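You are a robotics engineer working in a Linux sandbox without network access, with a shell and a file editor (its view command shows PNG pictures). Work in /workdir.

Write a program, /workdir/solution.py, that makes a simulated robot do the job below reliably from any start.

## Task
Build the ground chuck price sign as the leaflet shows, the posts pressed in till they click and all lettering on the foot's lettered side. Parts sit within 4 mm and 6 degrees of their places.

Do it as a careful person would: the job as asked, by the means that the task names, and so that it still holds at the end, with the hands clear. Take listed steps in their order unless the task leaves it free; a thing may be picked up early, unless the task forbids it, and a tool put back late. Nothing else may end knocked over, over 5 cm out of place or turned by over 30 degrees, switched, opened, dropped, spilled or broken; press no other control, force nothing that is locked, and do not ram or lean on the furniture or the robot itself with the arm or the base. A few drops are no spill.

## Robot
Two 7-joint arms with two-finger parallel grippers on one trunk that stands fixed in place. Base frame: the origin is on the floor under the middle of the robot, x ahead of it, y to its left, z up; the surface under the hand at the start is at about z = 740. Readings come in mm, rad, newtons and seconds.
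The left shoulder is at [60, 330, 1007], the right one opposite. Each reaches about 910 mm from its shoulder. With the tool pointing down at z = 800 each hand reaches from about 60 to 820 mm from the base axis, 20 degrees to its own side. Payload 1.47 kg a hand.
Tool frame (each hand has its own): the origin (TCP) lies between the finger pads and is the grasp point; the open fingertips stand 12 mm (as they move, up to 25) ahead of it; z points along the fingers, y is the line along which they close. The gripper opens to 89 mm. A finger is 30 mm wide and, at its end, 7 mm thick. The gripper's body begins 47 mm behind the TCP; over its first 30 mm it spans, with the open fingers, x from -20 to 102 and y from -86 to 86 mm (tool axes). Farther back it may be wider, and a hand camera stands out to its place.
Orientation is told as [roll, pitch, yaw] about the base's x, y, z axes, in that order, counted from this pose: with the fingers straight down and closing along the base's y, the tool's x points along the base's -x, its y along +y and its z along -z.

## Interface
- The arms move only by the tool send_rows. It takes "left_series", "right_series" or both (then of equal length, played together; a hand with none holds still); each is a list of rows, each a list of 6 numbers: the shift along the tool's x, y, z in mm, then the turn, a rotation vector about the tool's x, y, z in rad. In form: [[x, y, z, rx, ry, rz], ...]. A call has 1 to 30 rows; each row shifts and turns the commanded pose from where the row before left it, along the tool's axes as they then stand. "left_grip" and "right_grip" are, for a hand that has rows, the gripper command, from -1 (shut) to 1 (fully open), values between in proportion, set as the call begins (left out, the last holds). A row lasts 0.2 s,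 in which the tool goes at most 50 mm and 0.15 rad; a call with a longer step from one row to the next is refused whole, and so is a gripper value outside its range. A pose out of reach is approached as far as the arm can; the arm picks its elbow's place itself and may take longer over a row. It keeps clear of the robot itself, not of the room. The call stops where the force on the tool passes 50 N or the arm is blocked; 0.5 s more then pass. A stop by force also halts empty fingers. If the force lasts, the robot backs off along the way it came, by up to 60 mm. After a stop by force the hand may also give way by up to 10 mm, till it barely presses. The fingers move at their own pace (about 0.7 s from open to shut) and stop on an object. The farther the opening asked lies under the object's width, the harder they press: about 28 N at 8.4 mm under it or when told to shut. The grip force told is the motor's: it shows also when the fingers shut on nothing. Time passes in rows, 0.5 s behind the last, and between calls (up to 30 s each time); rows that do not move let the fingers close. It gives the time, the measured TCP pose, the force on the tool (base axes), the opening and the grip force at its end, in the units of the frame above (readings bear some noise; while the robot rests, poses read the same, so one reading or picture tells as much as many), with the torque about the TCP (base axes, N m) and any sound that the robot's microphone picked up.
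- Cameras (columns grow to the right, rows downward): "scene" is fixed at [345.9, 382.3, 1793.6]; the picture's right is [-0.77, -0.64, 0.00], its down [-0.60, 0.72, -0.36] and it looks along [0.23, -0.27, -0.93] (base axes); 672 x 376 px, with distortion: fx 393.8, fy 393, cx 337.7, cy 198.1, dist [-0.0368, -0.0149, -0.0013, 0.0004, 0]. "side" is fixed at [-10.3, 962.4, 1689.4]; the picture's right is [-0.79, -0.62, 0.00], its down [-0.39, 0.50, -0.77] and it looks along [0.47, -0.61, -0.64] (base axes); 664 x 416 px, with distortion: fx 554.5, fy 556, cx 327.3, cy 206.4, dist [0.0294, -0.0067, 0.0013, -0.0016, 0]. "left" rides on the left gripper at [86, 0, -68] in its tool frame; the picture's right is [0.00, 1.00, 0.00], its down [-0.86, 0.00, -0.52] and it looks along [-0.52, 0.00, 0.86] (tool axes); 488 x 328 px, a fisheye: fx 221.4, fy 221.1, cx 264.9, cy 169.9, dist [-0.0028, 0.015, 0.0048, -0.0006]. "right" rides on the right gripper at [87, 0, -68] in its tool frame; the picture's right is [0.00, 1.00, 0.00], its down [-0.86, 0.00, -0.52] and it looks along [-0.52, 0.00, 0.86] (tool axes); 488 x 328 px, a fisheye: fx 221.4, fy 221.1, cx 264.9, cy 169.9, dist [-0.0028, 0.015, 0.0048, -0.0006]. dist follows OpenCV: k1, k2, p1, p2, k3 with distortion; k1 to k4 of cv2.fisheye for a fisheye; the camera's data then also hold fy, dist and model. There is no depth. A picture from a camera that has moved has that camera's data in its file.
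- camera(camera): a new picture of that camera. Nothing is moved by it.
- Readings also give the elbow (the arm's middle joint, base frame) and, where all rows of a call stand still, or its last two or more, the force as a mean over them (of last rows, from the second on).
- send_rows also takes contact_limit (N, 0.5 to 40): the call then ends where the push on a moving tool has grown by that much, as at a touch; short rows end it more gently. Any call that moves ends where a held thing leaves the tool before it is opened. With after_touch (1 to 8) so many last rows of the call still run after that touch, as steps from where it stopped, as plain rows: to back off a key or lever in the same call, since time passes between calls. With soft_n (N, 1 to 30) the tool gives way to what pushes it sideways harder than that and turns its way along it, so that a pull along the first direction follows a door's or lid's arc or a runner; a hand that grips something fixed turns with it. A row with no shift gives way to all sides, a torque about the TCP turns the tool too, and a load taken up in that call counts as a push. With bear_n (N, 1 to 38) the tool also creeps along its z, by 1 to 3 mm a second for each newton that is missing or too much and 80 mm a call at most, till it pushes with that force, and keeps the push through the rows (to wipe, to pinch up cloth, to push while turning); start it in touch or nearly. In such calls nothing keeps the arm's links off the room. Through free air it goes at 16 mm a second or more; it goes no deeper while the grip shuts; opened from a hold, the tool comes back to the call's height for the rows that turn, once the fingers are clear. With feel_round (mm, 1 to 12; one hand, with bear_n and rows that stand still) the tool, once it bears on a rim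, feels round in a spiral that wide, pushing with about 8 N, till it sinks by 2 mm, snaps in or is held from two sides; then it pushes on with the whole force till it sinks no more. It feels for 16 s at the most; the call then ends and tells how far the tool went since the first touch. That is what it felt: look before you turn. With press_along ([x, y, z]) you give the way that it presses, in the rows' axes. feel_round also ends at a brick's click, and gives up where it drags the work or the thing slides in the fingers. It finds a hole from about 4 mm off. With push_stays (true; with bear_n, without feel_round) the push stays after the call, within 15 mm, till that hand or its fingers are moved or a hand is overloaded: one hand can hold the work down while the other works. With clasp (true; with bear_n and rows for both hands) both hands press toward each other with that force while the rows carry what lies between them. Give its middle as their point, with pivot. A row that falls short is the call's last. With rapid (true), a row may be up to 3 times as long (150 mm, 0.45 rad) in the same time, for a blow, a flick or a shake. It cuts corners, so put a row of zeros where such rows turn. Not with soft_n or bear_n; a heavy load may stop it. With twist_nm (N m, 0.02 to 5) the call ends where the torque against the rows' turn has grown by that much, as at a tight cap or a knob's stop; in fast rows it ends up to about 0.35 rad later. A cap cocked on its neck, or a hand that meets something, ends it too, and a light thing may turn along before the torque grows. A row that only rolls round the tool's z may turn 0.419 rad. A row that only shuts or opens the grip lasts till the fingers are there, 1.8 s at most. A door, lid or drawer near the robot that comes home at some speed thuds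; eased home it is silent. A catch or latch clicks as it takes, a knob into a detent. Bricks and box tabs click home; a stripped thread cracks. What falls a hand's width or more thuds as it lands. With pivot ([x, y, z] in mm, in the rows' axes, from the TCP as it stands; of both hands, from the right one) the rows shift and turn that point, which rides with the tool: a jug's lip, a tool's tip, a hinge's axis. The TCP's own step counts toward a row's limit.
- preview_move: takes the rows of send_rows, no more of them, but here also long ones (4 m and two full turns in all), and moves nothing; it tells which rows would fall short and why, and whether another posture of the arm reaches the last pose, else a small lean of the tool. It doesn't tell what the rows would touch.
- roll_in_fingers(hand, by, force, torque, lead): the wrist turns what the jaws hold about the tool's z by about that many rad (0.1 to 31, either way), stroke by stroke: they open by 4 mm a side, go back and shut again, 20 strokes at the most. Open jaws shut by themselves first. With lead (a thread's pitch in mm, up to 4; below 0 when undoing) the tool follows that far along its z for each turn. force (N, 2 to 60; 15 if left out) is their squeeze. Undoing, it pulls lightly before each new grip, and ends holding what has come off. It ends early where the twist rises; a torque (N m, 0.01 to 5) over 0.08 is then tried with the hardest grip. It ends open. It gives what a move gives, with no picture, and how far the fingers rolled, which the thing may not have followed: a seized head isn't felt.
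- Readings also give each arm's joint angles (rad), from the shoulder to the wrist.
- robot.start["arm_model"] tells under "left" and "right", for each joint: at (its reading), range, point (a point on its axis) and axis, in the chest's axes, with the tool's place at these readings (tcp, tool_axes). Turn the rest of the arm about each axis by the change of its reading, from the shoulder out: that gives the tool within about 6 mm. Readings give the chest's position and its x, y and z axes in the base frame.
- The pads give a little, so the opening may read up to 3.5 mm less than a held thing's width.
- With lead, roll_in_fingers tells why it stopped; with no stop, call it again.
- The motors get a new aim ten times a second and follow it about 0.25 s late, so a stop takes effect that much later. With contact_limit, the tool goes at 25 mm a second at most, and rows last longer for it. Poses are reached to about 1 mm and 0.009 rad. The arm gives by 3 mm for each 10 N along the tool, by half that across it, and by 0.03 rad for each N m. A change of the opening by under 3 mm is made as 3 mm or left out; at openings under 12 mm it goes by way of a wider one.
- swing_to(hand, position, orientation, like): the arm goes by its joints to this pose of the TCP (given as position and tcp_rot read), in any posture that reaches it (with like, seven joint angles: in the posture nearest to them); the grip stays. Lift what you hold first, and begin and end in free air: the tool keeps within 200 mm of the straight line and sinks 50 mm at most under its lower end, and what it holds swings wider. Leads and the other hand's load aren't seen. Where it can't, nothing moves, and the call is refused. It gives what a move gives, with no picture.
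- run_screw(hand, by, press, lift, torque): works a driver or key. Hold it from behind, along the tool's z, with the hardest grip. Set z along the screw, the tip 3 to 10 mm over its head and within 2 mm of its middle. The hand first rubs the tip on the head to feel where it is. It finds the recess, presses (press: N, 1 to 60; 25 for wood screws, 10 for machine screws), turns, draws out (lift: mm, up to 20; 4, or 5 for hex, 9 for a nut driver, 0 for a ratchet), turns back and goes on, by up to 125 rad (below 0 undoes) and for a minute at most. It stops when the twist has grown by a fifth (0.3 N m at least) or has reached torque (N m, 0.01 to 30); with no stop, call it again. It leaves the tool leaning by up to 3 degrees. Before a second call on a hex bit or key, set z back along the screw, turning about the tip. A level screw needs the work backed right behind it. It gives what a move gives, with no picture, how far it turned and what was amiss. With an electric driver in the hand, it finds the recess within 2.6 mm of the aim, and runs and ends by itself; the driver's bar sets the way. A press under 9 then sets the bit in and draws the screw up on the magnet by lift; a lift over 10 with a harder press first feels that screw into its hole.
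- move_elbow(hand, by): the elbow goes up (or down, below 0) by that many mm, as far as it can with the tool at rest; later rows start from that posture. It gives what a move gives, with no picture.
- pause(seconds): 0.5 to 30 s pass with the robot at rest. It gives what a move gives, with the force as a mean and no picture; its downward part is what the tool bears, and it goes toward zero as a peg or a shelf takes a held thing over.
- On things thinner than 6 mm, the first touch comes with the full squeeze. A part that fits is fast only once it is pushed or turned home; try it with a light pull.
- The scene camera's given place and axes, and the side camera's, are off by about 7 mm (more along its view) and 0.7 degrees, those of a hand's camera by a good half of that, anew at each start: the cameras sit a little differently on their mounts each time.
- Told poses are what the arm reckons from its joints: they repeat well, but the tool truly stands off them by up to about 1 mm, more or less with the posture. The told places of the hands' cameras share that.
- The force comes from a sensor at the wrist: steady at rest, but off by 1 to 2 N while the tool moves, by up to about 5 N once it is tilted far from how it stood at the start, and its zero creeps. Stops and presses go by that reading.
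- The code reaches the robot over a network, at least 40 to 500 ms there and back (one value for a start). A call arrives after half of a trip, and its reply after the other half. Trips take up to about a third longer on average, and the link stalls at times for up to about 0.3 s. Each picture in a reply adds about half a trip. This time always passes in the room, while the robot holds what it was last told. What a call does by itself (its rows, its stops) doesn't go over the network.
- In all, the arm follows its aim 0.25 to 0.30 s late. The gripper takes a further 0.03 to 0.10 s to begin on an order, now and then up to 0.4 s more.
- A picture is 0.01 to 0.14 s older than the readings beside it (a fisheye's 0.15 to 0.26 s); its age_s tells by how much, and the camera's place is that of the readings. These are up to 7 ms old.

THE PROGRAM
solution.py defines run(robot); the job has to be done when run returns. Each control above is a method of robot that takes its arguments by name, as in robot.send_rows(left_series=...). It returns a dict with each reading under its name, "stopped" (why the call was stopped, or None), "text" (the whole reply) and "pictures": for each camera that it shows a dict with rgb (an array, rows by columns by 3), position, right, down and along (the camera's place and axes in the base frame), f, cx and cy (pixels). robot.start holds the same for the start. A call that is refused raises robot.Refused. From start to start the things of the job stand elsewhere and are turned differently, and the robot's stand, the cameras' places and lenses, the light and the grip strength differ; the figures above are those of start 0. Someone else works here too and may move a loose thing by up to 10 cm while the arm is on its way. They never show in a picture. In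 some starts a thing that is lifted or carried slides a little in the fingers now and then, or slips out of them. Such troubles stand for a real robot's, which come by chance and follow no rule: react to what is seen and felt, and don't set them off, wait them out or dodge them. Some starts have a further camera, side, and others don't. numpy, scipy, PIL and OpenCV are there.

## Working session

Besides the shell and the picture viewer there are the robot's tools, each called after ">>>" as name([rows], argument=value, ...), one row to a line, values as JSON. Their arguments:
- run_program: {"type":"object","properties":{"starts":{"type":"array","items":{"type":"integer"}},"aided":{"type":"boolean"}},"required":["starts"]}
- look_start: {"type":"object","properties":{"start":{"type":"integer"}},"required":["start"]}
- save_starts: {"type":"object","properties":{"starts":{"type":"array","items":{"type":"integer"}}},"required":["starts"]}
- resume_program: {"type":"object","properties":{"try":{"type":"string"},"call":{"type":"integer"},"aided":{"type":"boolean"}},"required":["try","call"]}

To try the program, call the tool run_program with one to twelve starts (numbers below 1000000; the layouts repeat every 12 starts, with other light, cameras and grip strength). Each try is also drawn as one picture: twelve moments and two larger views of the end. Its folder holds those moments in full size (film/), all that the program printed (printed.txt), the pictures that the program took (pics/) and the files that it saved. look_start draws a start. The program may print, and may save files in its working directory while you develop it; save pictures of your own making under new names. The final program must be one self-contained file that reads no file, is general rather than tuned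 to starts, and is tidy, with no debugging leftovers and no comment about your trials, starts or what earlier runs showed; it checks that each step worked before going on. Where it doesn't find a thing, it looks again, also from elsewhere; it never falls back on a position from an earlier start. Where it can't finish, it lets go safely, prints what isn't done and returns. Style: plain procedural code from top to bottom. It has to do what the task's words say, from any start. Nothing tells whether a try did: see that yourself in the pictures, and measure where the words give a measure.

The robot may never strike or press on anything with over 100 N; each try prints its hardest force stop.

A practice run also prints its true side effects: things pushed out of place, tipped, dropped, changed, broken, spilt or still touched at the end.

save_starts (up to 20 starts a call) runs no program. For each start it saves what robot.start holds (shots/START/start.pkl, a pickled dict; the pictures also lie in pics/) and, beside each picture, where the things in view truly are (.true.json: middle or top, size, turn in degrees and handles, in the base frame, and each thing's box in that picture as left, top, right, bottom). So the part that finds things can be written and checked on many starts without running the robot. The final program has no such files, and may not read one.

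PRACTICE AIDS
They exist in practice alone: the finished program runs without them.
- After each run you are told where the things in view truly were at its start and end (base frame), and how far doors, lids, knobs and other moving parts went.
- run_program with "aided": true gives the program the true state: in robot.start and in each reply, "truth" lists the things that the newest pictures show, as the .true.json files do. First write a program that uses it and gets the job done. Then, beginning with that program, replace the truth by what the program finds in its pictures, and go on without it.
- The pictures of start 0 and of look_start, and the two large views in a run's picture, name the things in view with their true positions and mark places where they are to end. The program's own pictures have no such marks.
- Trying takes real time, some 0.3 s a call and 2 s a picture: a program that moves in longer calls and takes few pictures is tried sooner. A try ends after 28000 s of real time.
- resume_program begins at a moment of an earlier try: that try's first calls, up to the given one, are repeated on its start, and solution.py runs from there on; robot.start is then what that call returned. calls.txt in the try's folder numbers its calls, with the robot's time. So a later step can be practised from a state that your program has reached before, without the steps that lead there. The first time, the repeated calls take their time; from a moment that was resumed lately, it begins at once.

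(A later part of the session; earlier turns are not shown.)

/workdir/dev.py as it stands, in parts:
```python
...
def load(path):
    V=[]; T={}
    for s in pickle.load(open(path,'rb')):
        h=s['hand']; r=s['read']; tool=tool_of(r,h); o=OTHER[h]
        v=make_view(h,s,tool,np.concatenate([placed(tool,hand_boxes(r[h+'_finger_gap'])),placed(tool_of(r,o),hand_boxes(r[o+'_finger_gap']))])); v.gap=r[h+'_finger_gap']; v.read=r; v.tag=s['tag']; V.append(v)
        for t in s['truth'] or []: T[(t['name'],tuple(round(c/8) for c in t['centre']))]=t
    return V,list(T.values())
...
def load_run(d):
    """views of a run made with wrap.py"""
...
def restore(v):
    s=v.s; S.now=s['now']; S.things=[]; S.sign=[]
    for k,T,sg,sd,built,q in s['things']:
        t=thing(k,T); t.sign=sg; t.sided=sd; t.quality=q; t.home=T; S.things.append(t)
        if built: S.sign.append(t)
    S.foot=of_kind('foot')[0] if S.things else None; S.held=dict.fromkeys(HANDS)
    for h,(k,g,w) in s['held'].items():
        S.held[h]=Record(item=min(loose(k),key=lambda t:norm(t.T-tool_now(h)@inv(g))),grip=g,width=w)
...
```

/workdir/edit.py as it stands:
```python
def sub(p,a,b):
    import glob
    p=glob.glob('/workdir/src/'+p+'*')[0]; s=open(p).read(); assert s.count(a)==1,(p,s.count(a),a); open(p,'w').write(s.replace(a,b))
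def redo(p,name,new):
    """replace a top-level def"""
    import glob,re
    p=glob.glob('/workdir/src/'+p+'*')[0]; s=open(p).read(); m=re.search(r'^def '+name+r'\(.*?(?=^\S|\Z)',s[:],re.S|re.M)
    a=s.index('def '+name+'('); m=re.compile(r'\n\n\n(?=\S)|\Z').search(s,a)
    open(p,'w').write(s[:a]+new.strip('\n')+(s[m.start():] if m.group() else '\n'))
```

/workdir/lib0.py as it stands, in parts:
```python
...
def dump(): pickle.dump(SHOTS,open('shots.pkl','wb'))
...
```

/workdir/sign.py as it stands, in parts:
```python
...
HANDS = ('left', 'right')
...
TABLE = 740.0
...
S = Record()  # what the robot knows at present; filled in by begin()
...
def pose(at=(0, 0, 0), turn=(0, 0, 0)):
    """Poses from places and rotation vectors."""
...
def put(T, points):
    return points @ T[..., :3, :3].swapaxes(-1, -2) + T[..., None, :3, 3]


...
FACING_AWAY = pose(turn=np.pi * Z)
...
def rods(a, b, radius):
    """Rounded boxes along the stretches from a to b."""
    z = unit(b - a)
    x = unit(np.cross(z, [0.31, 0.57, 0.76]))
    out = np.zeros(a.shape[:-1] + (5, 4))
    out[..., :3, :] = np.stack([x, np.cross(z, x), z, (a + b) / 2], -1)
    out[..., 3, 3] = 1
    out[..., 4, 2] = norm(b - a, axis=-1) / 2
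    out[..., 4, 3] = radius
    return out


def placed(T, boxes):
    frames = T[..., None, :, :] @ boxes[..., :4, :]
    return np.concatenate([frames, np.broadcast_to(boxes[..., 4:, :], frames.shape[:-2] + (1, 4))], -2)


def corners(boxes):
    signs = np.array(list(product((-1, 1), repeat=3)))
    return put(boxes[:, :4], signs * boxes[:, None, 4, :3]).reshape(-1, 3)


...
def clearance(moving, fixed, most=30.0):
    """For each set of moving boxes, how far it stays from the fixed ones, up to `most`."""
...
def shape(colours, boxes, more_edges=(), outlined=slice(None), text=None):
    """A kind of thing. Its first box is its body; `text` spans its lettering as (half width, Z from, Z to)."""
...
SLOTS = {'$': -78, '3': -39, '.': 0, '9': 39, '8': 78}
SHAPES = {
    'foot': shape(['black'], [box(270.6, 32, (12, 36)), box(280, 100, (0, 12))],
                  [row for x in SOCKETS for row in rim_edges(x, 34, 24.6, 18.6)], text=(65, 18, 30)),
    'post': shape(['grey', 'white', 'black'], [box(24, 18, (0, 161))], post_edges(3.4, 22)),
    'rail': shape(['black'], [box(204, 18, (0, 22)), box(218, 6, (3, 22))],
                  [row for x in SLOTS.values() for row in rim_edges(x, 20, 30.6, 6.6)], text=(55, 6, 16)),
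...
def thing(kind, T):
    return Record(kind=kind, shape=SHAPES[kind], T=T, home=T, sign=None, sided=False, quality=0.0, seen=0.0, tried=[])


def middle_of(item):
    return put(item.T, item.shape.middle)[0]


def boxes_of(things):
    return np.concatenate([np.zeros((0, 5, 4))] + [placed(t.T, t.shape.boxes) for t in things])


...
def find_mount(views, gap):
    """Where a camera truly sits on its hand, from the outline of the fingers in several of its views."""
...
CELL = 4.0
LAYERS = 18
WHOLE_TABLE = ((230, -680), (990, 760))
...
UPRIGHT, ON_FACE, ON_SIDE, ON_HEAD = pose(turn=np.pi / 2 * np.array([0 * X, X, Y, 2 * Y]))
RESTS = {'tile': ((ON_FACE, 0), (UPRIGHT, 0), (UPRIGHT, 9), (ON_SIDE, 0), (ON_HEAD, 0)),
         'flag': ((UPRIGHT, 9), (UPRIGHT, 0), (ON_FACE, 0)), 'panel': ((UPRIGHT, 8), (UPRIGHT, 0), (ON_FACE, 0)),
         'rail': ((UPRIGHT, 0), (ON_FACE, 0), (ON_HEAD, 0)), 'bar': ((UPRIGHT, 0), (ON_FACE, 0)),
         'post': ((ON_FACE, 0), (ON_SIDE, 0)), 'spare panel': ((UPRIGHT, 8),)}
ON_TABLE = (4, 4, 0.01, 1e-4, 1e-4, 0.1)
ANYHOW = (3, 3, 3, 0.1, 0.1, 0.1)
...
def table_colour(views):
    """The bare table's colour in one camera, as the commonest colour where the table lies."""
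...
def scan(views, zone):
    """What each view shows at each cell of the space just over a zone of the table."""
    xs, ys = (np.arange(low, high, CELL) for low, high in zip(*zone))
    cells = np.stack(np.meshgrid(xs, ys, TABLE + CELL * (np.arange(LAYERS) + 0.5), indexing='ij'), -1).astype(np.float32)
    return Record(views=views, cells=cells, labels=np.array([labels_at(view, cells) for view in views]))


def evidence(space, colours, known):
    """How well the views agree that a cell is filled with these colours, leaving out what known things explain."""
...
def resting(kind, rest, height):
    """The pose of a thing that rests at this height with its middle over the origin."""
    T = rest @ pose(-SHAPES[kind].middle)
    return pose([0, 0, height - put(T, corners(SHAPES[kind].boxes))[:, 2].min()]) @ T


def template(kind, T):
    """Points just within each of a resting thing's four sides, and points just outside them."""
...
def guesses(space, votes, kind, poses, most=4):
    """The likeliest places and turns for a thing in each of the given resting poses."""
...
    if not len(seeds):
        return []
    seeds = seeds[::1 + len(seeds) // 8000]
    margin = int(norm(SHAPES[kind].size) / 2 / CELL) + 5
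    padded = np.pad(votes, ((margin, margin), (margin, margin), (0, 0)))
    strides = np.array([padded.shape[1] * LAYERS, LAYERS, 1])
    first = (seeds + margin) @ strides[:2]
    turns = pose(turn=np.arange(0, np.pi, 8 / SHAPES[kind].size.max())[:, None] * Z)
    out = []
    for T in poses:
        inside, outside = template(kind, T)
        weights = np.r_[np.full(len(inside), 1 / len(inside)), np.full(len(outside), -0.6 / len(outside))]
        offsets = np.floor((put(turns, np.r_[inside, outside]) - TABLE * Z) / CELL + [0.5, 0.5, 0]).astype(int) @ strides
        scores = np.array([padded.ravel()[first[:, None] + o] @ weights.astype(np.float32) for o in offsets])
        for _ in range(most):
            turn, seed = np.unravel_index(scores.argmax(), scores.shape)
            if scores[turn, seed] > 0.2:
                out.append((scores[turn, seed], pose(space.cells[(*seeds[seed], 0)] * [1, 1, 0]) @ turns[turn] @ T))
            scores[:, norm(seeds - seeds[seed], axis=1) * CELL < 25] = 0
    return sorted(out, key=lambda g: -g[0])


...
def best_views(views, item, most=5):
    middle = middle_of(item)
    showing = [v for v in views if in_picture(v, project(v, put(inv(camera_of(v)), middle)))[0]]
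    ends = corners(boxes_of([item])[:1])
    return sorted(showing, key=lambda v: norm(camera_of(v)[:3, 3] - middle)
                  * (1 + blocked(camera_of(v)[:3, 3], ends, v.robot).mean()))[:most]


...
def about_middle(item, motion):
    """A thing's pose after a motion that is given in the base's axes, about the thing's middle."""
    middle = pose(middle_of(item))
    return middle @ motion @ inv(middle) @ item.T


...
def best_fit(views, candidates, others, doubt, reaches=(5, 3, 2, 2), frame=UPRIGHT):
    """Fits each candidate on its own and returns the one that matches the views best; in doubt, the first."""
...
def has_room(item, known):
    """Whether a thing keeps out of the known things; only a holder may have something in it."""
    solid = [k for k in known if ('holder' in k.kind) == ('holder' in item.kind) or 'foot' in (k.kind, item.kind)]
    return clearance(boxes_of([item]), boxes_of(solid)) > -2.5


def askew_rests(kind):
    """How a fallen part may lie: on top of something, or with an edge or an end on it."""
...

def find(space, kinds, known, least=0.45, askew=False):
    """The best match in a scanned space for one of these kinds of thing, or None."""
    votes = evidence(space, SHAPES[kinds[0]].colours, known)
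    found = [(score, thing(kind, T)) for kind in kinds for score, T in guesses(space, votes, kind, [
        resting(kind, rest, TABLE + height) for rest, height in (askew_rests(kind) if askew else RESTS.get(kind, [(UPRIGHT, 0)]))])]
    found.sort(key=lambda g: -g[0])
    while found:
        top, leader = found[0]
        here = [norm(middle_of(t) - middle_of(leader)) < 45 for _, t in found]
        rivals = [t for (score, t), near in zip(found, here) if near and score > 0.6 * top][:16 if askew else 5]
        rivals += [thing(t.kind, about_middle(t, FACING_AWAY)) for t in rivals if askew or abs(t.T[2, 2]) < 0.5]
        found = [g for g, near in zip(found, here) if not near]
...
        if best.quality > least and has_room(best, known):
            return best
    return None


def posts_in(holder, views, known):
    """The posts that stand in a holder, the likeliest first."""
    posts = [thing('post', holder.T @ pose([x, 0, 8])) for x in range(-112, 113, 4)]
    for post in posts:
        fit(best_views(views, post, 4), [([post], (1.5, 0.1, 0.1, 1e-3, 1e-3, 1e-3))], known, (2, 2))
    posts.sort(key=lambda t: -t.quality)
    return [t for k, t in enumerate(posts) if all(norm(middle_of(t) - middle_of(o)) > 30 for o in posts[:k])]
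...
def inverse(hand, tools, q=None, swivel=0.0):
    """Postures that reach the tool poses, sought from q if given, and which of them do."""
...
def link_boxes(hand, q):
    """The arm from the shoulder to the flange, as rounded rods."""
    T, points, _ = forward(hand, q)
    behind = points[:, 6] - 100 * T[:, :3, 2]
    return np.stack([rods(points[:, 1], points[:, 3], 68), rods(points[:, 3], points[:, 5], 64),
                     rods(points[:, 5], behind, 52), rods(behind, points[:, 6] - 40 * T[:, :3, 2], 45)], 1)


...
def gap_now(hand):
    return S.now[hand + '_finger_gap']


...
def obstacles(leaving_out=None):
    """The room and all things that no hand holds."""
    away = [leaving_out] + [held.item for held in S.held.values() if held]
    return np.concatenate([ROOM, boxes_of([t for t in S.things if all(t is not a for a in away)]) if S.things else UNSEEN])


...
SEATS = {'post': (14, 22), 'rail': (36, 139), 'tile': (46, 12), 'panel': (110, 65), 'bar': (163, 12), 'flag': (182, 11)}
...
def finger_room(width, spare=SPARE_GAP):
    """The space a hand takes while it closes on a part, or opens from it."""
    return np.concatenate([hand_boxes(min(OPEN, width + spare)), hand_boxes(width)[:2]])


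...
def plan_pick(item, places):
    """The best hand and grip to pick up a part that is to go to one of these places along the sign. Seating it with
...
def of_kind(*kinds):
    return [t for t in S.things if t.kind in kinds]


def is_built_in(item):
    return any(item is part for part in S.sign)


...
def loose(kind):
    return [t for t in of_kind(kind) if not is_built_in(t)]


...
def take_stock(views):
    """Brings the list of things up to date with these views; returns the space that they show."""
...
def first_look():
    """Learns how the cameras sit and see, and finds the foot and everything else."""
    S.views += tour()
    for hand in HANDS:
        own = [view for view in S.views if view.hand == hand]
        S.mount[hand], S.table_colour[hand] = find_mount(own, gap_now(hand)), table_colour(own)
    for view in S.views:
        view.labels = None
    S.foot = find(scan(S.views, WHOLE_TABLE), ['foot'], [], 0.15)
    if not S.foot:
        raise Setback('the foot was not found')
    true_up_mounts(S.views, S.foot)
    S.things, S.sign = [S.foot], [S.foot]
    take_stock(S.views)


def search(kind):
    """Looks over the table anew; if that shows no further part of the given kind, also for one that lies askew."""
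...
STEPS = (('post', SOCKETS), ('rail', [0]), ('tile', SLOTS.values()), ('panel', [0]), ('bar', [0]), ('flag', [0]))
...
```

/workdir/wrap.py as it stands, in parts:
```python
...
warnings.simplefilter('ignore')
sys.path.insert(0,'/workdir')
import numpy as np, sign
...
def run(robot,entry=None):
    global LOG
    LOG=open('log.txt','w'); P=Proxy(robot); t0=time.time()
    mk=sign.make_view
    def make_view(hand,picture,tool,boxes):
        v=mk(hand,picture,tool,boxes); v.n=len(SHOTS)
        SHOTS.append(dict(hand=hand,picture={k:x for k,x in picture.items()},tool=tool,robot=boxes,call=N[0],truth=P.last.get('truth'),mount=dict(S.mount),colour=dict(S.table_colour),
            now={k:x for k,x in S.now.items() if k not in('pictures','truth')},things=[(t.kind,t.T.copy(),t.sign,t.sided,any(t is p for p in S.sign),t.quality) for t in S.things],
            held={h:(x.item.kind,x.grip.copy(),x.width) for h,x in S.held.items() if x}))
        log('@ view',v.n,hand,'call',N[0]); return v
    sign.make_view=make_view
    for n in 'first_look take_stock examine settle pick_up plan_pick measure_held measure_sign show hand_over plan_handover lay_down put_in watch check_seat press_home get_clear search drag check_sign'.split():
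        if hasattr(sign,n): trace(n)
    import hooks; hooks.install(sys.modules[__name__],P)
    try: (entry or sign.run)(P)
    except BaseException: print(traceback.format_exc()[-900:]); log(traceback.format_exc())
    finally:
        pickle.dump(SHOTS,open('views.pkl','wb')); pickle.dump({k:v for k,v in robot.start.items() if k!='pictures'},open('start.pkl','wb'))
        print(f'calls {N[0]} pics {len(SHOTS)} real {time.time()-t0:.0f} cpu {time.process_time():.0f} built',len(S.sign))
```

```bash
cd /workdir && python - <<'E'
import sys; sys.path.insert(0,'/workdir')
from edit import *
sub('g_',"        S.mount[hand], S.table_colour[hand] = find_mount(own, gap_now(hand)), table_colour(own)","        S.mount[hand] = find_mount(own, gap_now(hand))\n        S.table_colour[hand] = table_colour(own)")
E
sed -i 's/print(traceback.format_exc()\[-900:\])/print("CRASH",traceback.format_exc()[-160:])/' wrap.py
cat > tmp/t5.py <<'E'
from dev import *
import time
V=load_run('012_start2')
sign.tour=lambda: V[:16]
S.now=V[15].s['now']; S.mount={}; first_look(); print([(t.kind,round(t.quality,2)) for t in S.things])
for k in ('tile','post','bar'):
    t0=time.time(); n=len(S.things); S.views=[]; search(k); print(k,len(S.things)-n,time.time()-t0,[(t.kind,middle_of(t),round(t.quality,2)) for t in S.things[n:]])
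E
./py tmp/t5.py
```

```text
[('foot', np.float64(0.76)), ('leaflet', np.float64(0.59)), ('panel', np.float64(0.75)), ('panel holder', np.float64(0.67)), ('spare panel', np.float64(0.87)), ('panel holder', np.float64(0.79)), ('flag', np.float64(0.69)), ('flag holder', np.float64(0.76)), ('tile', np.float64(0.79)), ('tile', np.float64(0.71)), ('tile', np.float64(0.8)), ('tile', np.float64(0.78)), ('tile', np.float64(0.61)), ('tile', np.float64(0.86)), ('tile', np.float64(0.74)), ('tile', np.float64(0.61)), ('bar', np.float64(0.7)), ('rail', np.float64(0.66)), ('tile holder', np.float64(0.78)), ('post holder', np.float64(0.77)), ('tile holder', np.float64(0.86)), ('post', np.float64(0.57)), ('post', np.float64(0.52))]
tile 0 8.660370349884033 []/workdir/sign.py:623: RuntimeWarning: invalid value encountered in arcsin
  rests += [(pose(turn=side * np.arcsin(rise / size[0]) * Y) @ ON_FACE, height)
Traceback (most recent call last):
  File "/workdir/tmp/t5.py", line 7, in <module>
    t0=time.time(); n=len(S.things); S.views=[]; search(k); print(k,len(S.things)-n,time.time()-t0,[(t.kind,middle_of(t),round(t.quality,2)) for t in S.things[n:]])
                                                 ~~~~~~^^^
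  File "/workdir/sign.py", line 1407, in search
    S.things += filter(None, [find(space, [kind], S.things, 0.3, askew=True)])
                              ~~~~^^^^^^^^^^^^^^^^^^^^^^^^^^^^^^^^^^^^^^^^^^
  File "/workdir/sign.py", line 633, in find
    found = [(score, thing(kind, T)) for kind in kinds for score, T in guesses(space, votes, kind, [
                                                                       ~~~~~~~^^^^^^^^^^^^^^^^^^^^^^
  File "/workdir/sign.py", line 553, in guesses
    inside, outside = template(kind, T)
                      ~~~~~~~~^^^^^^^^^
  File "/workdir/sign.py", line 533, in template
    points = np.random.default_rng(0).uniform(low, high, (1500, 3))
  File "numpy/random/_generator.pyx", line 1111, in numpy.random._generator.Generator.uniform
OverflowError: Range exceeds valid bounds
```

```bash
cd /workdir && sed -i 's/np.arcsin(rise/np.arctan(rise/' src/d_finding.py && ./py tmp/t5.py 2>&1 | tail -4 | cut -c1-300
```

```text
[('foot', np.float64(0.76)), ('leaflet', np.float64(0.59)), ('panel', np.float64(0.75)), ('panel holder', np.float64(0.67)), ('spare panel', np.float64(0.87)), ('panel holder', np.float64(0.79)), ('flag', np.float64(0.69)), ('flag holder', np.float64(0.76)), ('tile', np.float64(0.79)), ('tile', np.f
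tile 0 7.826182842254639 []
post 1 16.662482738494873 [('post', array([818.87, 474.15, 765.82]), np.float64(0.52))]
bar 1 21.19852590560913 [('bar', array([570.06,  32.69, 774.51]), np.float64(0.37))]
```

>>> run_program(starts=[2,3], aided=true)

```text
start 2: the program ran to its end; ended at 1863 s after 1059 calls; force stops 0; side effects: none; picture: runs/014_start2/film.png
truly, at the start (base frame, mm): price rail middle [676.0, 472.0, 751.0], turned -90.0 degrees; dollar tile middle [819.0, -206.0, 746.0], turned 147.0 degrees; figure three tile middle [625.0, -403.0, 772.0], turned 59.0 degrees; point tile middle [580.0, -252.0, 746.0], turned -167.0 degrees; figure nine tile middle [558.0, -439.0, 746.0], turned 47.0 degrees; figure eight tile middle [421.0, -7.0, 746.0], turned 179.0 degrees; ground chuck panel middle [599.0, 466.0, 774.0], turned -83.0 degrees; cross bar middle [735.0, 459.0, 755.0], turned -95.0 degrees; offer flag middle [742.0, 101.0, 777.0], turned -116.0 degrees; grooved post middle [732.0, -136.0, 828.0], turned -94.0 degrees; grooved post middle [728.0, -196.0, 828.0], turned -94.0 degrees; figure four tile middle [528.0, -198.0, 781.0], turned -90.0 degrees; tile holder middle [528.0, -230.0, 750.0], turned -90.0 degrees; figure six tile middle [528.0, -326.0, 780.0], turned -90.0 degrees; figure seven tile middle [633.0, -198.0, 781.0], turned -90.0 degrees; tile holder middle [633.0, -230.0, 750.0], turned -90.0 degrees
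truly, at the end (base frame, mm): price rail middle [608.0, 100.0, 787.0], turned -90.0 degrees; dollar tile middle [608.0, 178.0, 818.0], turned -90.0 degrees; figure three tile middle [608.0, 139.0, 818.0], turned -89.0 degrees; point tile middle [608.0, 100.0, 818.0], turned -90.0 degrees; figure nine tile middle [608.0, 61.0, 818.0], turned -91.0 degrees; figure eight tile middle [608.0, 22.0, 818.0], turned -90.0 degrees; ground chuck panel middle [608.0, 100.0, 876.0], turned -90.0 degrees; cross bar middle [607.0, 101.0, 918.0], turned -90.0 degrees; offer flag middle [608.0, 101.0, 949.0], turned -90.0 degrees; grooved post middle [608.0, 215.0, 835.0], turned -90.0 degrees; grooved post middle [608.0, -15.0, 835.0], turned -90.0 degrees; ground round panel middle [508.0, 430.0, 774.0], turned -90.0 degrees; panel holder middle [508.0, 430.0, 748.0], turned -90.0 degrees; figure six tile middle [528.0, -326.0, 780.0], turned -90.0 degrees; panel holder middle [599.0, 466.0, 748.0], turned -83.0 degrees
Setback: the rail could not be read.
Setback: the rail could not be read.
Setback: the rail slipped out of the left hand.
Setback: the panel has slid in the fingers.
Setback: the bar slipped out of the left hand.
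Setback: the bar is not in its seat.
Setback: the bar has moved.
Setback: the flag could not be read.
Not sure: not seen in its seat: panel.
calls 1059 pics 211 real 1622 cpu 116 built 12

start 3: the program ran to its end; ended at 1964 s after 942 calls; force stops 0; side effects: none; picture: runs/014_start3/film.png
truly, at the start (base frame, mm): price rail middle [693.0, 395.0, 751.0], turned 101.0 degrees; dollar tile middle [423.0, -86.0, 746.0], turned 120.0 degrees; figure three tile middle [383.0, -342.0, 746.0], turned -72.0 degrees; point tile middle [815.0, -1.0, 746.0], turned -48.0 degrees; figure nine tile middle [457.0, 52.0, 746.0], turned 122.0 degrees; figure eight tile middle [631.0, -562.0, 746.0], turned 102.0 degrees; ground chuck panel middle [607.0, 333.0, 774.0], turned -83.0 degrees; cross bar middle [754.0, 362.0, 755.0], turned -91.0 degrees; offer flag middle [718.0, 12.0, 777.0], turned -100.0 degrees; grooved post middle [726.0, -179.0, 828.0], turned -75.0 degrees; grooved post middle [741.0, -237.0, 828.0], turned -75.0 degrees; ground round panel middle [508.0, 330.0, 774.0], turned -90.0 degrees; panel holder middle [508.0, 330.0, 748.0], turned -90.0 degrees; panel holder middle [607.0, 333.0, 748.0], turned -83.0 degrees; figure four tile middle [528.0, -298.0, 781.0], turned -90.0 degrees; tile holder middle [528.0, -330.0, 750.0], turned -90.0 degrees
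truly, at the end (base frame, mm): price rail middle [608.0, 0.0, 787.0], turned -90.0 degrees; dollar tile middle [609.0, 78.0, 818.0], turned -90.0 degrees; figure three tile middle [609.0, 39.0, 818.0], turned -90.0 degrees; point tile middle [815.0, -1.0, 746.0], turned -48.0 degrees; figure nine tile middle [608.0, -39.0, 818.0], turned -90.0 degrees; figure eight tile middle [631.0, -562.0, 746.0], turned 102.0 degrees; ground chuck panel middle [607.0, 333.0, 774.0], turned -83.0 degrees; cross bar middle [754.0, 362.0, 755.0], turned -91.0 degrees; offer flag middle [718.0, 12.0, 777.0], turned -100.0 degrees; grooved post middle [608.0, 115.0, 835.0], turned 90.0 degrees; grooved post middle [608.0, -115.0, 835.0], turned -90.0 degrees; figure six tile middle [528.0, -426.0, 780.0], turned -90.0 degrees; ground round panel middle [508.0, 330.0, 774.0], turned -90.0 degrees; panel holder middle [508.0, 330.0, 748.0], turned -90.0 degrees; figure four tile middle [528.0, -298.0, 781.0], turned -90.0 degrees; tile holder middle [528.0, -330.0, 750.0], turned -90.0 degrees
Setback: no hand can reach the tile.
Setback: no hand can reach the tile.
Setback: no hand can reach the tile.
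Setback: no hand can reach the tile.
Setback: no hand can reach the tile.
Setback: no hand can reach the tile.
Setback: no hand can reach the tile.
Setback: no hand can reach the tile.
Setback: no hand can reach the tile.
Setback: no hand can reach the tile.
Setback: no hand can reach the tile.
Setback: no hand can reach the tile.
Setback: no hand can reach the tile.
Setback: no hand can reach the tile.
Setback: no hand can reach the tile.
Setback: no hand can reach the tile.
Setback: no hand can reach the tile.
Setback: no hand can reach the tile.
Setback: no hand can reach the tile.
Setback: no hand can reach the tile.
Setback: no hand can reach the tile.
Setback: no hand can reach the tile.
Setback: no hand can reach the tile.
Setback: no hand can reach the tile.
Setback: no hand can reach the tile.
Setback: no hand can reach the tile.
Setback: no hand can reach the tile.
Setback: no hand can reach the tile.
Setback: no hand can reach the tile.
Setback: no hand can reach the tile.
Setback: no hand can reach the tile.
Setback: no hand can reach the tile.
Setback: no hand can reach the tile.
Setback: no hand can reach the tile.
Setback: no hand can reach the tile.
Setback: no hand can reach the tile.
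Setback: no hand can reach the tile.
Not done: tile, panel, bar, flag
calls 942 pics 161 real 1631 cpu 228 built 7
```

```bash
cd /workdir; cat > lgs <<'E'
#!/bin/bash
# summary log with line numbers: lgs run regex-from count
./lg $1 | cat -n | sed -E 's/^ +//; s/\t/ /' | grep -v -E "^[0-9]+ +(@ view|#)|truth sign foot|measure_sign|< watch|< (put_in|pick_up|show|hand_over|lay_down|examine|check_seat|press_home) None" | sed -E 's/ cpu[0-9.]+//; s/([0-9])\.[0-9]+( |\])/\1\2/g' | awk -v r="$2" '$0~r{p=1} p' | head -${3:-40} | cut -c1-${W:-150}
E
chmod +x lgs; sed -i 's/s\/(\[0-9\])\\\.\[0-9\]+( |\\\])\/\\1\\2\/g/s\/([0-9]{3})\\.[0-9]*\/\\1\/g/' lgs; ./lgs 014_start2 "examine <rail" 48
```

```text
204 > examine <rail [675 467 749] q0.55>
212  < settle 0.54 <rail [677 470 749] q0.54>
213  ink rail [None, '0.223 d0.85 s1.00'] None
216  ink rail ['0.267 d1.17 s1.00', None] None
219  ink rail ['0.267 d1.17 s1.00', None] None
221  truth price rail est-true [1.33 -1.17 -2.] yaw -90.0 tilt 0 est yaw -90.3 tilt 90.0
222 < plan_pick {cost=6.19 hand=left width=22.00 spare=14.00} <rail [677 470 749] q0.54>
223 > pick_up <rail [677 470 749] q0.54> {cost=6.19 hand=left width=22.00 spare=14.00}
232 > show left
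238 < show SETBACK the rail could not be read
239 > lay_down left
250 > examine <rail [380 -250 749] q0.54>
258  < settle 0.60 <rail [380 -250 751] q0.60>
259  ink rail ['0.251 d1.01 s1.00', None] None
262  ink rail ['0.201 d1.24 s1.00', None] None
265  ink rail ['0.201 d1.24 s1.00', None] None
267  truth price rail est-true [0.77 -0.32 0.29] yaw 90.0 tilt 0 est yaw 90.3 tilt 99.7
268 < plan_pick {cost=6.52 hand=left width=22.00 spare=14.00} <rail [380 -250 751] q0.60>
269 > pick_up <rail [380 -250 751] q0.60> {cost=6.52 hand=left width=22.00 spare=14.00}
282 > show left
287 < show SETBACK the rail could not be read
288 > lay_down left
297 > examine <rail [380 -250 749] q0.60>
307  < settle 0.60 <rail [380 -250 751] q0.60>
308  ink rail ['0.255 d1.00 s1.00', None] None
311  ink rail ['0.240 d1.23 s1.00', None] None
314  ink rail ['0.240 d1.23 s1.00', None] None
316  truth price rail est-true [-0.08 -0.5 0.65] yaw 90.0 tilt 0 est yaw 90.3 tilt 100
317 < plan_pick {cost=6.54 hand=left width=22.00 spare=14.00} <rail [380 -250 751] q0.60>
318 > pick_up <rail [380 -250 751] q0.60> {cost=6.54 hand=left width=22.00 spare=14.00}
329 < pick_up SETBACK the rail slipped out of the left hand
383  < take_stock {}
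384  stock foot:0.72 leaflet:0.59 panel:0.65 panel holder:0.65 spare panel:0.85 panel holder:0.78 flag:0.73 flag holder:0.77 tile:0.79 tile:0.70 tile:
385 > examine <rail [380 -252 751] q0.66>
393  < settle 0.63 <rail [381 -249 751] q0.63>
394  ink rail [None, None] None
396  truth price rail est-true [0.42 -0.81 0.] yaw 89.0 tilt 0 est yaw 89.3 tilt 0.0
397 < plan_pick {cost=1.22 hand=left width=18.00 spare=14.00} <rail [381 -249 751] q0.63>
398 > pick_up <rail [381 -249 751] q0.63> {cost=1.22 hand=left width=18.00 spare=14.00}
409 > show left
415  < measure_held 0.57
416  truth price rail est-true [0.69 0.12 1.5] yaw 11.0 tilt 33 est yaw 10.6 tilt 33.5
417  ink rail ['0.352 d1.21 s0.79', None] rail
419 > put_in left {cost=0.60 spare=14.00}
431  < measure_held 0.58
432  truth price rail est-true [0.74 -0.4 0.92] yaw -90.0 tilt 1 est yaw -90.1 tilt 0.1
439  < measure_held 0.52
440  truth price rail est-true [1.29 -1.28 0.58] yaw -90.0 tilt 1 est yaw -90.0 tilt 0.4
```

```bash
cd /workdir && ./lg 014_start2 232 238 | cut -c1-120;  ./lg 014_start2 323 329 | cut -c1-150; ./lgs 014_start2 "examine <panel" 100 | grep -v -E "plan_pick|> pick_up|take_stock|stock"
```

```text
> show left
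 # 198 swing l [636. -3.2 1198.4] F [0.8 0. 0.1] gap 18.1 dq0.02 
 # 199 swing l [471. 36.9 975.4] F [0.2 0.1 -0.6] gap 18.1 dq0.01 
 # 200 swing l [406.6 61. 986.7] F [0. 0.3 -0.6] gap 18.1 dq0.03 
 # 201 swing l [466.7 17.9 970.8] F [-0.1 0.2 -0.3] gap 18.1 dq0.01 
 # 202 swing l [385.3 10.7 996.8] F [-0.2 0.2 -0.8] gap 18.1 dq0.01 
< show SETBACK the rail could not be read
 # 271 swing l [377.1 -251.7 844.2] F [0. 0.4 -0.4] gap 36.5 dq0.01 
 @ view 50 left call 273
 # 274 send_ l [376.4 -252.2 844.1] F [-0.1 0. 0.2] gap 36.5 n1 
 # 275 send_ l [376.8 -250.6 775.4] F [-0.3 0. 0.1] gap 36.5 n14 contact_limit=6 
 # 276 send_ l [376.8 -251.2 777.2] F [-0.2 -0.3 2.9] gap 18.1 n1 
 # 277 send_ l [376.4 -250.7 805.3] F [-0.2 0.2 0.3] gap 0.0 n14 contact_limit=20 stopped in row 7 (left hand): the held thing left the tool; the comm
< pick_up SETBACK the rail slipped out of the left hand
916 > examine <panel [598 465 774] q0.65>
924  < settle 0.78 <panel [599 465 774] q0.78>
925  ink panel [None, None] None
928  ink panel [None, '0.417 d0.94 s1.00'] panel
930  truth ground chuck panel est-true [0.24 -0.27 0.] yaw -83.0 tilt 0 est yaw -82.7 tilt 0.1
941 > put_in left {cost=0.12 spare=14.00}
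951  < measure_held 0.66
952  truth ground chuck panel est-true [-0.08 -0.89 1.33] yaw -90.0 tilt 1 est yaw -90.3 tilt 0.5
953 < put_in SETBACK the panel has slid in the fingers
954 > put_in left {cost=0.01 spare=14.00}
962  < measure_held 0.72
963  truth ground chuck panel est-true [0.79 -1. 0.02] yaw -90.0 tilt 0 est yaw -90.4 tilt 0.5
970  < measure_held 0.57
971  truth ground chuck panel est-true [0.46 -1.05 -0.47] yaw -90.0 tilt 1 est yaw -90.0 tilt 0.1
977 > check_seat <panel panel [608 99.5 875] q0.78> .
982  seat? panel True q0.72 [0.02 0.16 0.2 1.21 -0.05 0.05]
988 > examine <bar [734 457 755] q0.70>
999  < settle 0.48 <bar [735 458 755] q0.48>
1001  truth cross bar est-true [0.46 -0.52 -0.] yaw -95.0 tilt 0 est yaw 84.4 tilt 0.0
1012 > put_in left {cost=0.18 spare=14.00}
1014 < put_in SETBACK the bar slipped out of the left hand
1015 > check_seat <bar [620 109 1035] q0.48> .
1020  seat? bar False q0.14 [0.14 -0.23 5.81 1.83 -0.48 2.84]
1032  seat? bar False q0.09 [2.43 -2.41 4.58 0.52 0.28 0.03]
1033 < check_seat SETBACK the bar is not in its seat
1088 > examine <bar [685 82.76 753] q0.56>
1094  < settle 0.56 <bar [684 83.13 753] q0.56>
1096  truth cross bar est-true [1.38 -0.87 0.5] yaw -98.0 tilt 90 est yaw -97.8 tilt 90.0
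1098 > drag <bar [684 83.13 753] q0.56>
1106 < drag None <bar [684 128 753] q0.56>
1109 > examine <bar [684 128 753] q0.56>
1119  < settle 0.57 <bar [687 127 754] q0.57>
1121  truth cross bar est-true [1.25 -0.24 1.18] yaw -98.0 tilt 90 est yaw -97.8 tilt 95.7
1127 < pick_up SETBACK the bar has moved
1131 > examine <bar [687 127 754] q0.57>
1140  < settle 0.49 <bar [686 127 753] q0.49>
1142  truth cross bar est-true [0.66 -0.02 0.58] yaw -98.0 tilt 90 est yaw -98.0 tilt 95.7
1153 < plan_handover {width=27.00}
1154 > hand_over left {width=27.00}
1165  < measure_held 0.54
1166  truth cross bar est-true [0.61 -0.19 -0.53] yaw -24.0 tilt 30 est yaw -24.4 tilt 29.9
1173 > put_in right {cost=0.30 spare=14.00}
1183  < measure_held 0.45
1184  truth cross bar est-true [0.41 -2.52 -0.65] yaw -90.0 tilt 3 est yaw -89.8 tilt 2.9
1191  < measure_held 0.41
1192  truth cross bar est-true [0.94 -1.66 -0.95] yaw -90.0 tilt 0 est yaw -89.7 tilt 0.3
1198 > check_seat <bar [608 98.51 917] q0.49> .
1203  seat? bar True q0.41 [-0.63 0.18 -1.11 0.52 0.16 0.14]
1209 > examine <flag [742 100 776] q0.73>
1216  < settle 0.71 <flag [742 100 776] q0.71>
1217  ink flag [None, None] None
1219  truth offer flag est-true [-0.2 -0.89 -0.5] yaw -116 tilt 0 est yaw 64.5 tilt 0.0
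1231 > show left
1238  < measure_held 0.76
1239  truth offer flag est-true [0.66 -0.42 0.51] yaw 172 tilt 26 est yaw -7.9 tilt 25.6
1240  ink flag ['0.044 d1.08 s0.45', None] None
1246 < show SETBACK the flag could not be read
1247 > lay_down left
1257 > examine <flag [440 -0.34 774] q0.71>
1262  < settle 0.84 <flag [438 -1.48 770] q0.84>
1263  ink flag [None, None] None
1268  ink flag ['0.248 d1.07 s1.00', None] flag
1270  truth offer flag est-true [0.37 -1.48 2.7] yaw 0.0 tilt 0 est yaw 0.3 tilt 0.4
1284 > put_in left {cost=0.26 spare=14.00}
1295  < measure_held 0.86
1296  truth offer flag est-true [0.2 -1.14 -1.05] yaw -90.0 tilt 0 est yaw -89.7 tilt 0.2
1303  < measure_held 0.82
1304  truth offer flag est-true [0.13 -1.12 -0.59] yaw -90.0 tilt 0 est yaw -90.1 tilt 0.2
1310 > check_seat <flag flag [608 99.67 948] q0.84> .
1315  seat? flag True q0.83 [-0.43 0.25 -1.09 0.05 -0.02 -0.11]
1317 > check_sign
1329  seat? post True q0.70 [0.03 0.55 -0. 0.11 -0.01 0.58]
1332  seat? post True q0.73 [-0.27 0.48 0. 0.15 0.11 -0.09]
1335  seat? rail True q0.42 [0.56 -1.1 3.08 2.2 0.03 0.37]
1338  seat? tile True q0.86 [0.18 0.25 -1.1 0.5 -0.1 0.68]
1341  seat? tile True q0.81 [0.24 0.01 -0.05 -0.11 0.03 -0.15]
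1344  seat? tile True q0.81 [-0.11 0.32 0.06 -0.01 -0.02 0.48]
1347  seat? tile True q0.84 [0.06 0.14 0.49 0.57 -0.27 -1.18]
1350  seat? tile True q0.65 [-0.38 0.61 -0.04 0.09 -0.42 -1.38]
1353  seat? panel False q0.49 [0.06 -2.44 17.22 -1.98 -0.14 -0.38]
1356  seat? bar True q0.42 [-0.57 0.61 -0.87 0.58 0.14 0.12]
1359  seat? flag True q0.73 [-0.15 -0.18 -2.55 -0.42 0.02 0.23]
1360 < check_sign None
```

```bash
cd /workdir && cat > tmp/p3.py <<'E'
from dev import *
V=load_run('014_start3')
restore(V[100])
item=min(loose('tile'),key=lambda t:norm(middle_of(t)-[815,0,746]))
print(item.T[:3].round(2),[(t.kind,middle_of(t).round()) for t in S.things if norm(middle_of(t)-middle_of(item))<330 and not is_built_in(t)])
lf=of_kind('leaflet')[0]; print(corners(boxes_of([lf]))[::2].round())
g=S.grips['tile']; tools=item.T@g.T
fixed=obstacles(item)
for h in HANDS:
  for w in (36,64):
    k=np.flatnonzero((g.width==w)&(tools[:,2,2]<-.4))
    c=clearance(placed(tools[k],finger_room(w,7)),fixed); c2=np.min([clearance(placed(pose(z*Z)@tools[k],finger_room(w,7)),fixed) for z in (20,45,70)],0)
    q,r=inverse(h,tools[k]); q2,r2=inverse(h,pose(70*Z)@tools[k],q)
    lk=clearance(link_boxes(h,q)[:,1:],fixed)
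    print(h,w,len(k),'free',(c>0).sum(),'wayout',((c>0)&(c2>0)).sum(),'reach',r.sum(),(r&r2).sum(),'both',((c>0)&(c2>0)&r).sum(),((c>0)&(c2>0)&r&r2).sum(),'links',(lk[(c>0)&(c2>0)&r]).round())
    for t in S.things:
        if t is not item and (n:=(clearance(placed(tools[k[r]],finger_room(w,7)),boxes_of([t]))<0).sum()): print('   ',t.kind,n,end='')
    print()
E
./py tmp/p3.py
```

```text
[[  0.67   0.    -0.74 839.33]
 [ -0.74   0.    -0.67  20.6 ]
 [ -0.     1.     0.   746.  ]] [('flag', array([718.,  11., 776.])), ('flag holder', array([718.,  11., 750.])), ('tile', array([816.,  -1., 746.])), ('post holder', array([ 750., -272.,  754.]))]
[[ 816.  564.  741.]
 [1009.  563.  741.]
 [ 814.  144.  741.]
 [1007.  143.  741.]
 [ 817.  564.  741.]
 [ 818.  564.  740.]
 [ 814.  144.  741.]
 [ 816.  144.  740.]]
left 36 168 free 80 wayout 77 reach 0 0 both 0 0 links []

left 64 146 free 70 wayout 70 reach 48 48 both 5 5 links [-25. -26. -26. -26. -26.]
    flag 43    flag holder 32
right 36 168 free 80 wayout 77 reach 60 60 both 10 10 links [-28. -28. -27. -27. -26. -26. -25. -25. -26. -57.]
    foot 1    flag 48    flag holder 39    post holder 2
right 64 146 free 70 wayout 70 reach 0 0 both 0 0 links []
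```

```bash
cd /workdir && cat > tmp/lays.py <<'E'
from dev import *
import os
def layouts():
    if not os.path.exists('tmp/layouts.pkl'):
        M=pickle.load(open('tmp/mounts.pkl','rb')); L={}; load_run('012_start1')
        for s in range(12,24):
            V,TR=load(f'runs/007_start{s}/shots.pkl'); th=[b for b in map(true_thing,TR) if b]; V=V[:12]
            S.mount={h:M[s,h] for h in HANDS}; S.table_colour={h:table_colour([v for v in V if v.hand==h]) for h in HANDS}
            S.foot=find(scan(V,WHOLE_TABLE),['foot'],[],.15); S.things=[S.foot]; S.sign=[S.foot]; take_stock(V); o=[]
            for b in S.things:
                b.name=b.kind
                if b.kind in('leaflet','post holder'): continue
                t=min([t for t in th if t.kind==b.kind],key=lambda t:norm(middle_of(t)-middle_of(b))); e=norm(middle_of(t)-middle_of(b)); a=np.degrees(np.arccos(np.clip(abs(t.T[:3,2]@b.T[:3,2]),-1,1)))
                if e>2.5 or a>6: o.append(f'{t.name} e{e:.1f} a{a:.0f} q{b.quality:.2f}')
                b.name=t.name
                if b.kind!='tile' or t.T[2,2]>.9: b.T=t.T
            if len(of_kind('post'))<2:
                S.things=[t for t in S.things if t.kind!='post']+[t for t in th if t.kind=='post'][:2]
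            print(s,len(S.things),o); L[s-12]=[(b.kind,b.T,b.name) for b in S.things]
        pickle.dump(L,open('tmp/layouts.pkl','wb'))
    return pickle.load(open('tmp/layouts.pkl','rb'))
NAMES={'dollar':'$','three':'3','point':'.','nine':'9','eight':'8'}
def setup(L):
    S.things=[]
    for k,T,n in L: t=thing(k,T); t.name=n; S.things.append(t)
    S.foot=of_kind('foot')[0]; S.sign=[S.foot]; S.held=dict.fromkeys(HANDS)
    for h in HANDS: S.now[h+'_joint angles']=list(S.parked[h])
def seat(t,x): t.T=S.foot.T@pose([x,0,SEATS[t.kind][0]]); S.sign.append(t)
if __name__=='__main__':
  LL=layouts(); V=load_run('012_start1'); restore(V[20]); S.now=dict(S.now)
  for n in map(int,sys.argv[1:]):
    setup(LL[n]); o=[]
    for kind,places in STEPS:
        places=list(places)
        items=sorted([t for t in loose(kind) if kind!='tile' or any(k in t.name for k in NAMES)],key=lambda t:norm(middle_of(t)[:2]))
        for t in items:
            if kind=='tile' and t.T[2,1]>.5 or t.T[2,1]>.5: pass
            p=plan_pick(t,places if kind=='tile' else places[:1]); x=SLOTS[[v for k,v in NAMES.items() if k in t.name][0]] if kind=='tile' else places[0]
            o.append(f"{t.name.split()[-2][:5] if kind=='tile' else kind}:{p and '%s%.1f'%(p.hand[0],p.cost)}"); places.remove(x); seat(t,x)
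    print(n,' '.join(o),flush=True)
E
python - <<'E'
import sys; sys.path.insert(0,'/workdir')
from edit import *
sub('d_',"""    for T in poses:
        inside, outside = template(kind, T)""","""    for T in poses:
        inside, outside = template(kind, T)""")
sub('d_',"out.append((scores[turn, seed], pose(space.cells[(*seeds[seed], 0)] * [1, 1, 0]) @ turns[turn] @ T))","out.append((scores[turn, seed], thing(kind, pose(space.cells[(*seeds[seed], 0)] * [1, 1, 0]) @ turns[turn] @ T)))")
sub('d_',"    return sorted(out, key=lambda g: -g[0])\n","    return out\n")
redo('d_','find','''
def find(space, kinds, known, least=0.45, askew=False):
    """The best match in a scanned space for one of these kinds of thing, or None."""
    votes = evidence(space, SHAPES[kinds[0]].colours, known)
    found = [(score, item, (kind, n)) for kind in kinds
             for n, (rest, height) in enumerate(askew_rests(kind) if askew else RESTS.get(kind, [(UPRIGHT, 0)]))
             for score, item in guesses(space, votes, kind, resting(kind, rest, TABLE + height))]
    found.sort(key=lambda guess: -guess[0])
    matches = []
    while found and len(matches) < (5 if askew else 1):
        top, leader, _ = found[0]
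        here = [norm(middle_of(item) - middle_of(leader)) < 45 for _, item, _ in found]
        best_per_rest = {}
        for (score, item, rest), near in zip(found, here):
            if near and score > 0.6 * top:
                best_per_rest.setdefault(rest, item)
        rivals = list(best_per_rest.values())[:14]
        rivals += [thing(t.kind, about_middle(t, FACING_AWAY)) for t in rivals if abs(t.T[2, 2]) < 0.99]
        found = [guess for guess, near in zip(found, here) if not near]
        best = best_fit(best_views(space.views, leader), rivals, known, ANYHOW if askew else ON_TABLE)
        if best.quality > least and has_room(best, known):
            matches.append((best.quality + top, best))
    return max(matches, key=lambda match: match[0], default=(0, None))[1]
''')
redo('d_','guesses','''
def guesses(space, votes, kind, T, most=4):
    """The likeliest places and turns for a thing in a given resting pose, each with a score."""
    seeds = np.argwhere(ndimage.maximum_filter(votes[:, :, :12].max(-1) > 0.45, 3))
    if not len(seeds):
        return []
    seeds = seeds[::1 + len(seeds) // 8000]
    margin = int(norm(SHAPES[kind].size) / 2 / CELL) + 5
    padded = np.pad(votes, ((margin, margin), (margin, margin), (0, 0)))
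    strides = np.array([padded.shape[1] * LAYERS, LAYERS, 1])
    first = (seeds + margin) @ strides[:2]
    turns = pose(turn=np.arange(0, np.pi, 8 / SHAPES[kind].size.max())[:, None] * Z)
    inside, outside = template(kind, T)
    weights = np.r_[np.full(len(inside), 1 / len(inside)), np.full(len(outside), -0.6 / len(outside))]
    offsets = np.floor((put(turns, np.r_[inside, outside]) - TABLE * Z) / CELL + [0.5, 0.5, 0]).astype(int) @ strides
    scores = np.array([padded.ravel()[first[:, None] + o] @ weights.astype(np.float32) for o in offsets])
    out = []
    for _ in range(most):
        turn, seed = np.unravel_index(scores.argmax(), scores.shape)
        if scores[turn, seed] > 0.2:
            out.append((scores[turn, seed], thing(kind, pose(space.cells[(*seeds[seed], 0)] * [1, 1, 0]) @ turns[turn] @ T)))
        scores[:, norm(seeds - seeds[seed], axis=1) * CELL < 25] = 0
    return out
''')
E
./py tmp/lays.py 0 1 2 3 4 5 > tmp/o1.txt 2>&1 & sleep 200; python tmp/lays.py 6 7 8 9 10 11 > tmp/o2.txt 2>&1; wait; cat tmp/o1.txt tmp/o2.txt
```

```text
Still running in the background as job /tmp/bash_jobs.1000/af2b2ee4444f (pid 4703).
```

```bash
cd /workdir && cat /tmp/bash_jobs.1000/af2b2ee4444f/stdout | cut -c1-220; tail -3 /tmp/bash_jobs.1000/af2b2ee4444f/stderr
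```

```text
12 23 []
13 23 ['figure eight tile e5.3 a41 q0.42']
14 22 []
15 23 []
16 23 ['figure nine tile e1.0 a8 q0.49']
17 23 []
18 23 []
19 23 []
20 23 ['figure eight tile e8.2 a19 q0.52']
21 23 ['figure three tile e3.4 a13 q0.58', 'price rail e4.1 a0 q0.48', 'tile holder e4.2 a0 q0.40']
22 23 []
23 23 []
0 post:r2.4 post:r1.9 rail:l1.1 dolla:l6.5 point:r20.8 three:r21.9 nine:l6.8 eight:r6.3 panel:l0.2 bar:l0.7 flag:l0.3
1 post:r0.5 post:r0.3 rail:l1.1 nine:l21.8 dolla:l6.2 point:l6.2 three:r21.9 eight:r23.3 panel:l0.2 bar:l0.7 flag:r0.3
2 post:r1.0 post:r0.3 rail:l1.0 eight:r6.1 point:r22.9 nine:r6.1 three:r20.8 panel:l0.2 bar:l0.7 flag:l0.9
3 post:r0.5 post:r0.3 rail:l1.1 dolla:l6.1 nine:l6.0 three:r7.8 point:None eight:r6.2 panel:l0.2 bar:l0.7 flag:r0.8
4 post:r0.5 post:r0.3 rail:l1.1 eight:l6.1 dolla:l6.3 three:r21.7 point:r6.0 nine:r8.2 panel:l0.2 bar:l0.7 flag:l0.4
5 post:r2.6 post:r2.2 rail:l1.0 eight:l6.5 three:l6.5 point:r6.4 dolla:l22.4 nine:r6.2 panel:l0.2 bar:l0.7 flag:l0.3
12 23 []
13 23 ['figure eight tile e5.3 a41 q0.42']
14 22 []
15 23 []
16 23 ['figure nine tile e1.0 a8 q0.49']
17 23 []
18 23 []
19 23 []
20 23 ['figure eight tile e8.2 a19 q0.52']
21 23 ['figure three tile e3.4 a13 q0.58', 'price rail e4.1 a0 q0.48', 'tile holder e4.2 a0 q0.40']
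22 23 []
23 23 []
6 post:r2.0 post:r1.2 rail:l1.1 dolla:r6.3 nine:r6.6 point:r6.4 eight:r6.3 three:l7.4 panel:l0.1 bar:l0.7 flag:l0.3
7 post:r1.8 post:r1.8 rail:l1.2 three:l6.2 dolla:r6.2 point:r8.9 nine:r6.1 eight:r6.2 panel:l0.2 bar:l0.7 flag:l0.5
8 post:r0.7 post:r0.3 rail:l1.0 nine:l6.1 dolla:l6.3 eight:r6.8 three:r6.1 point:r23.4 panel:l0.2 bar:l0.7 flag:l0.7
9 post:r0.5 post:r0.3 rail:l1.3 nine:l6.2 point:r6.2 eight:l6.2 dolla:r6.6 three:r23.6 panel:l0.2 bar:l0.7 flag:l0.5
10 post:r0.4 post:r0.2 rail:l1.1 three:l6.2 nine:r6.2 eight:r6.7 dolla:r6.7 point:r23.2 panel:l0.2 bar:l0.7 flag:r1.1
11 post:r2.1 post:l2.2 rail:l1.0 point:r6.1 eight:l6.5 dolla:r6.3 three:l22.2 nine:r25.8 panel:l0.2 bar:l0.7 flag:l0.3
```

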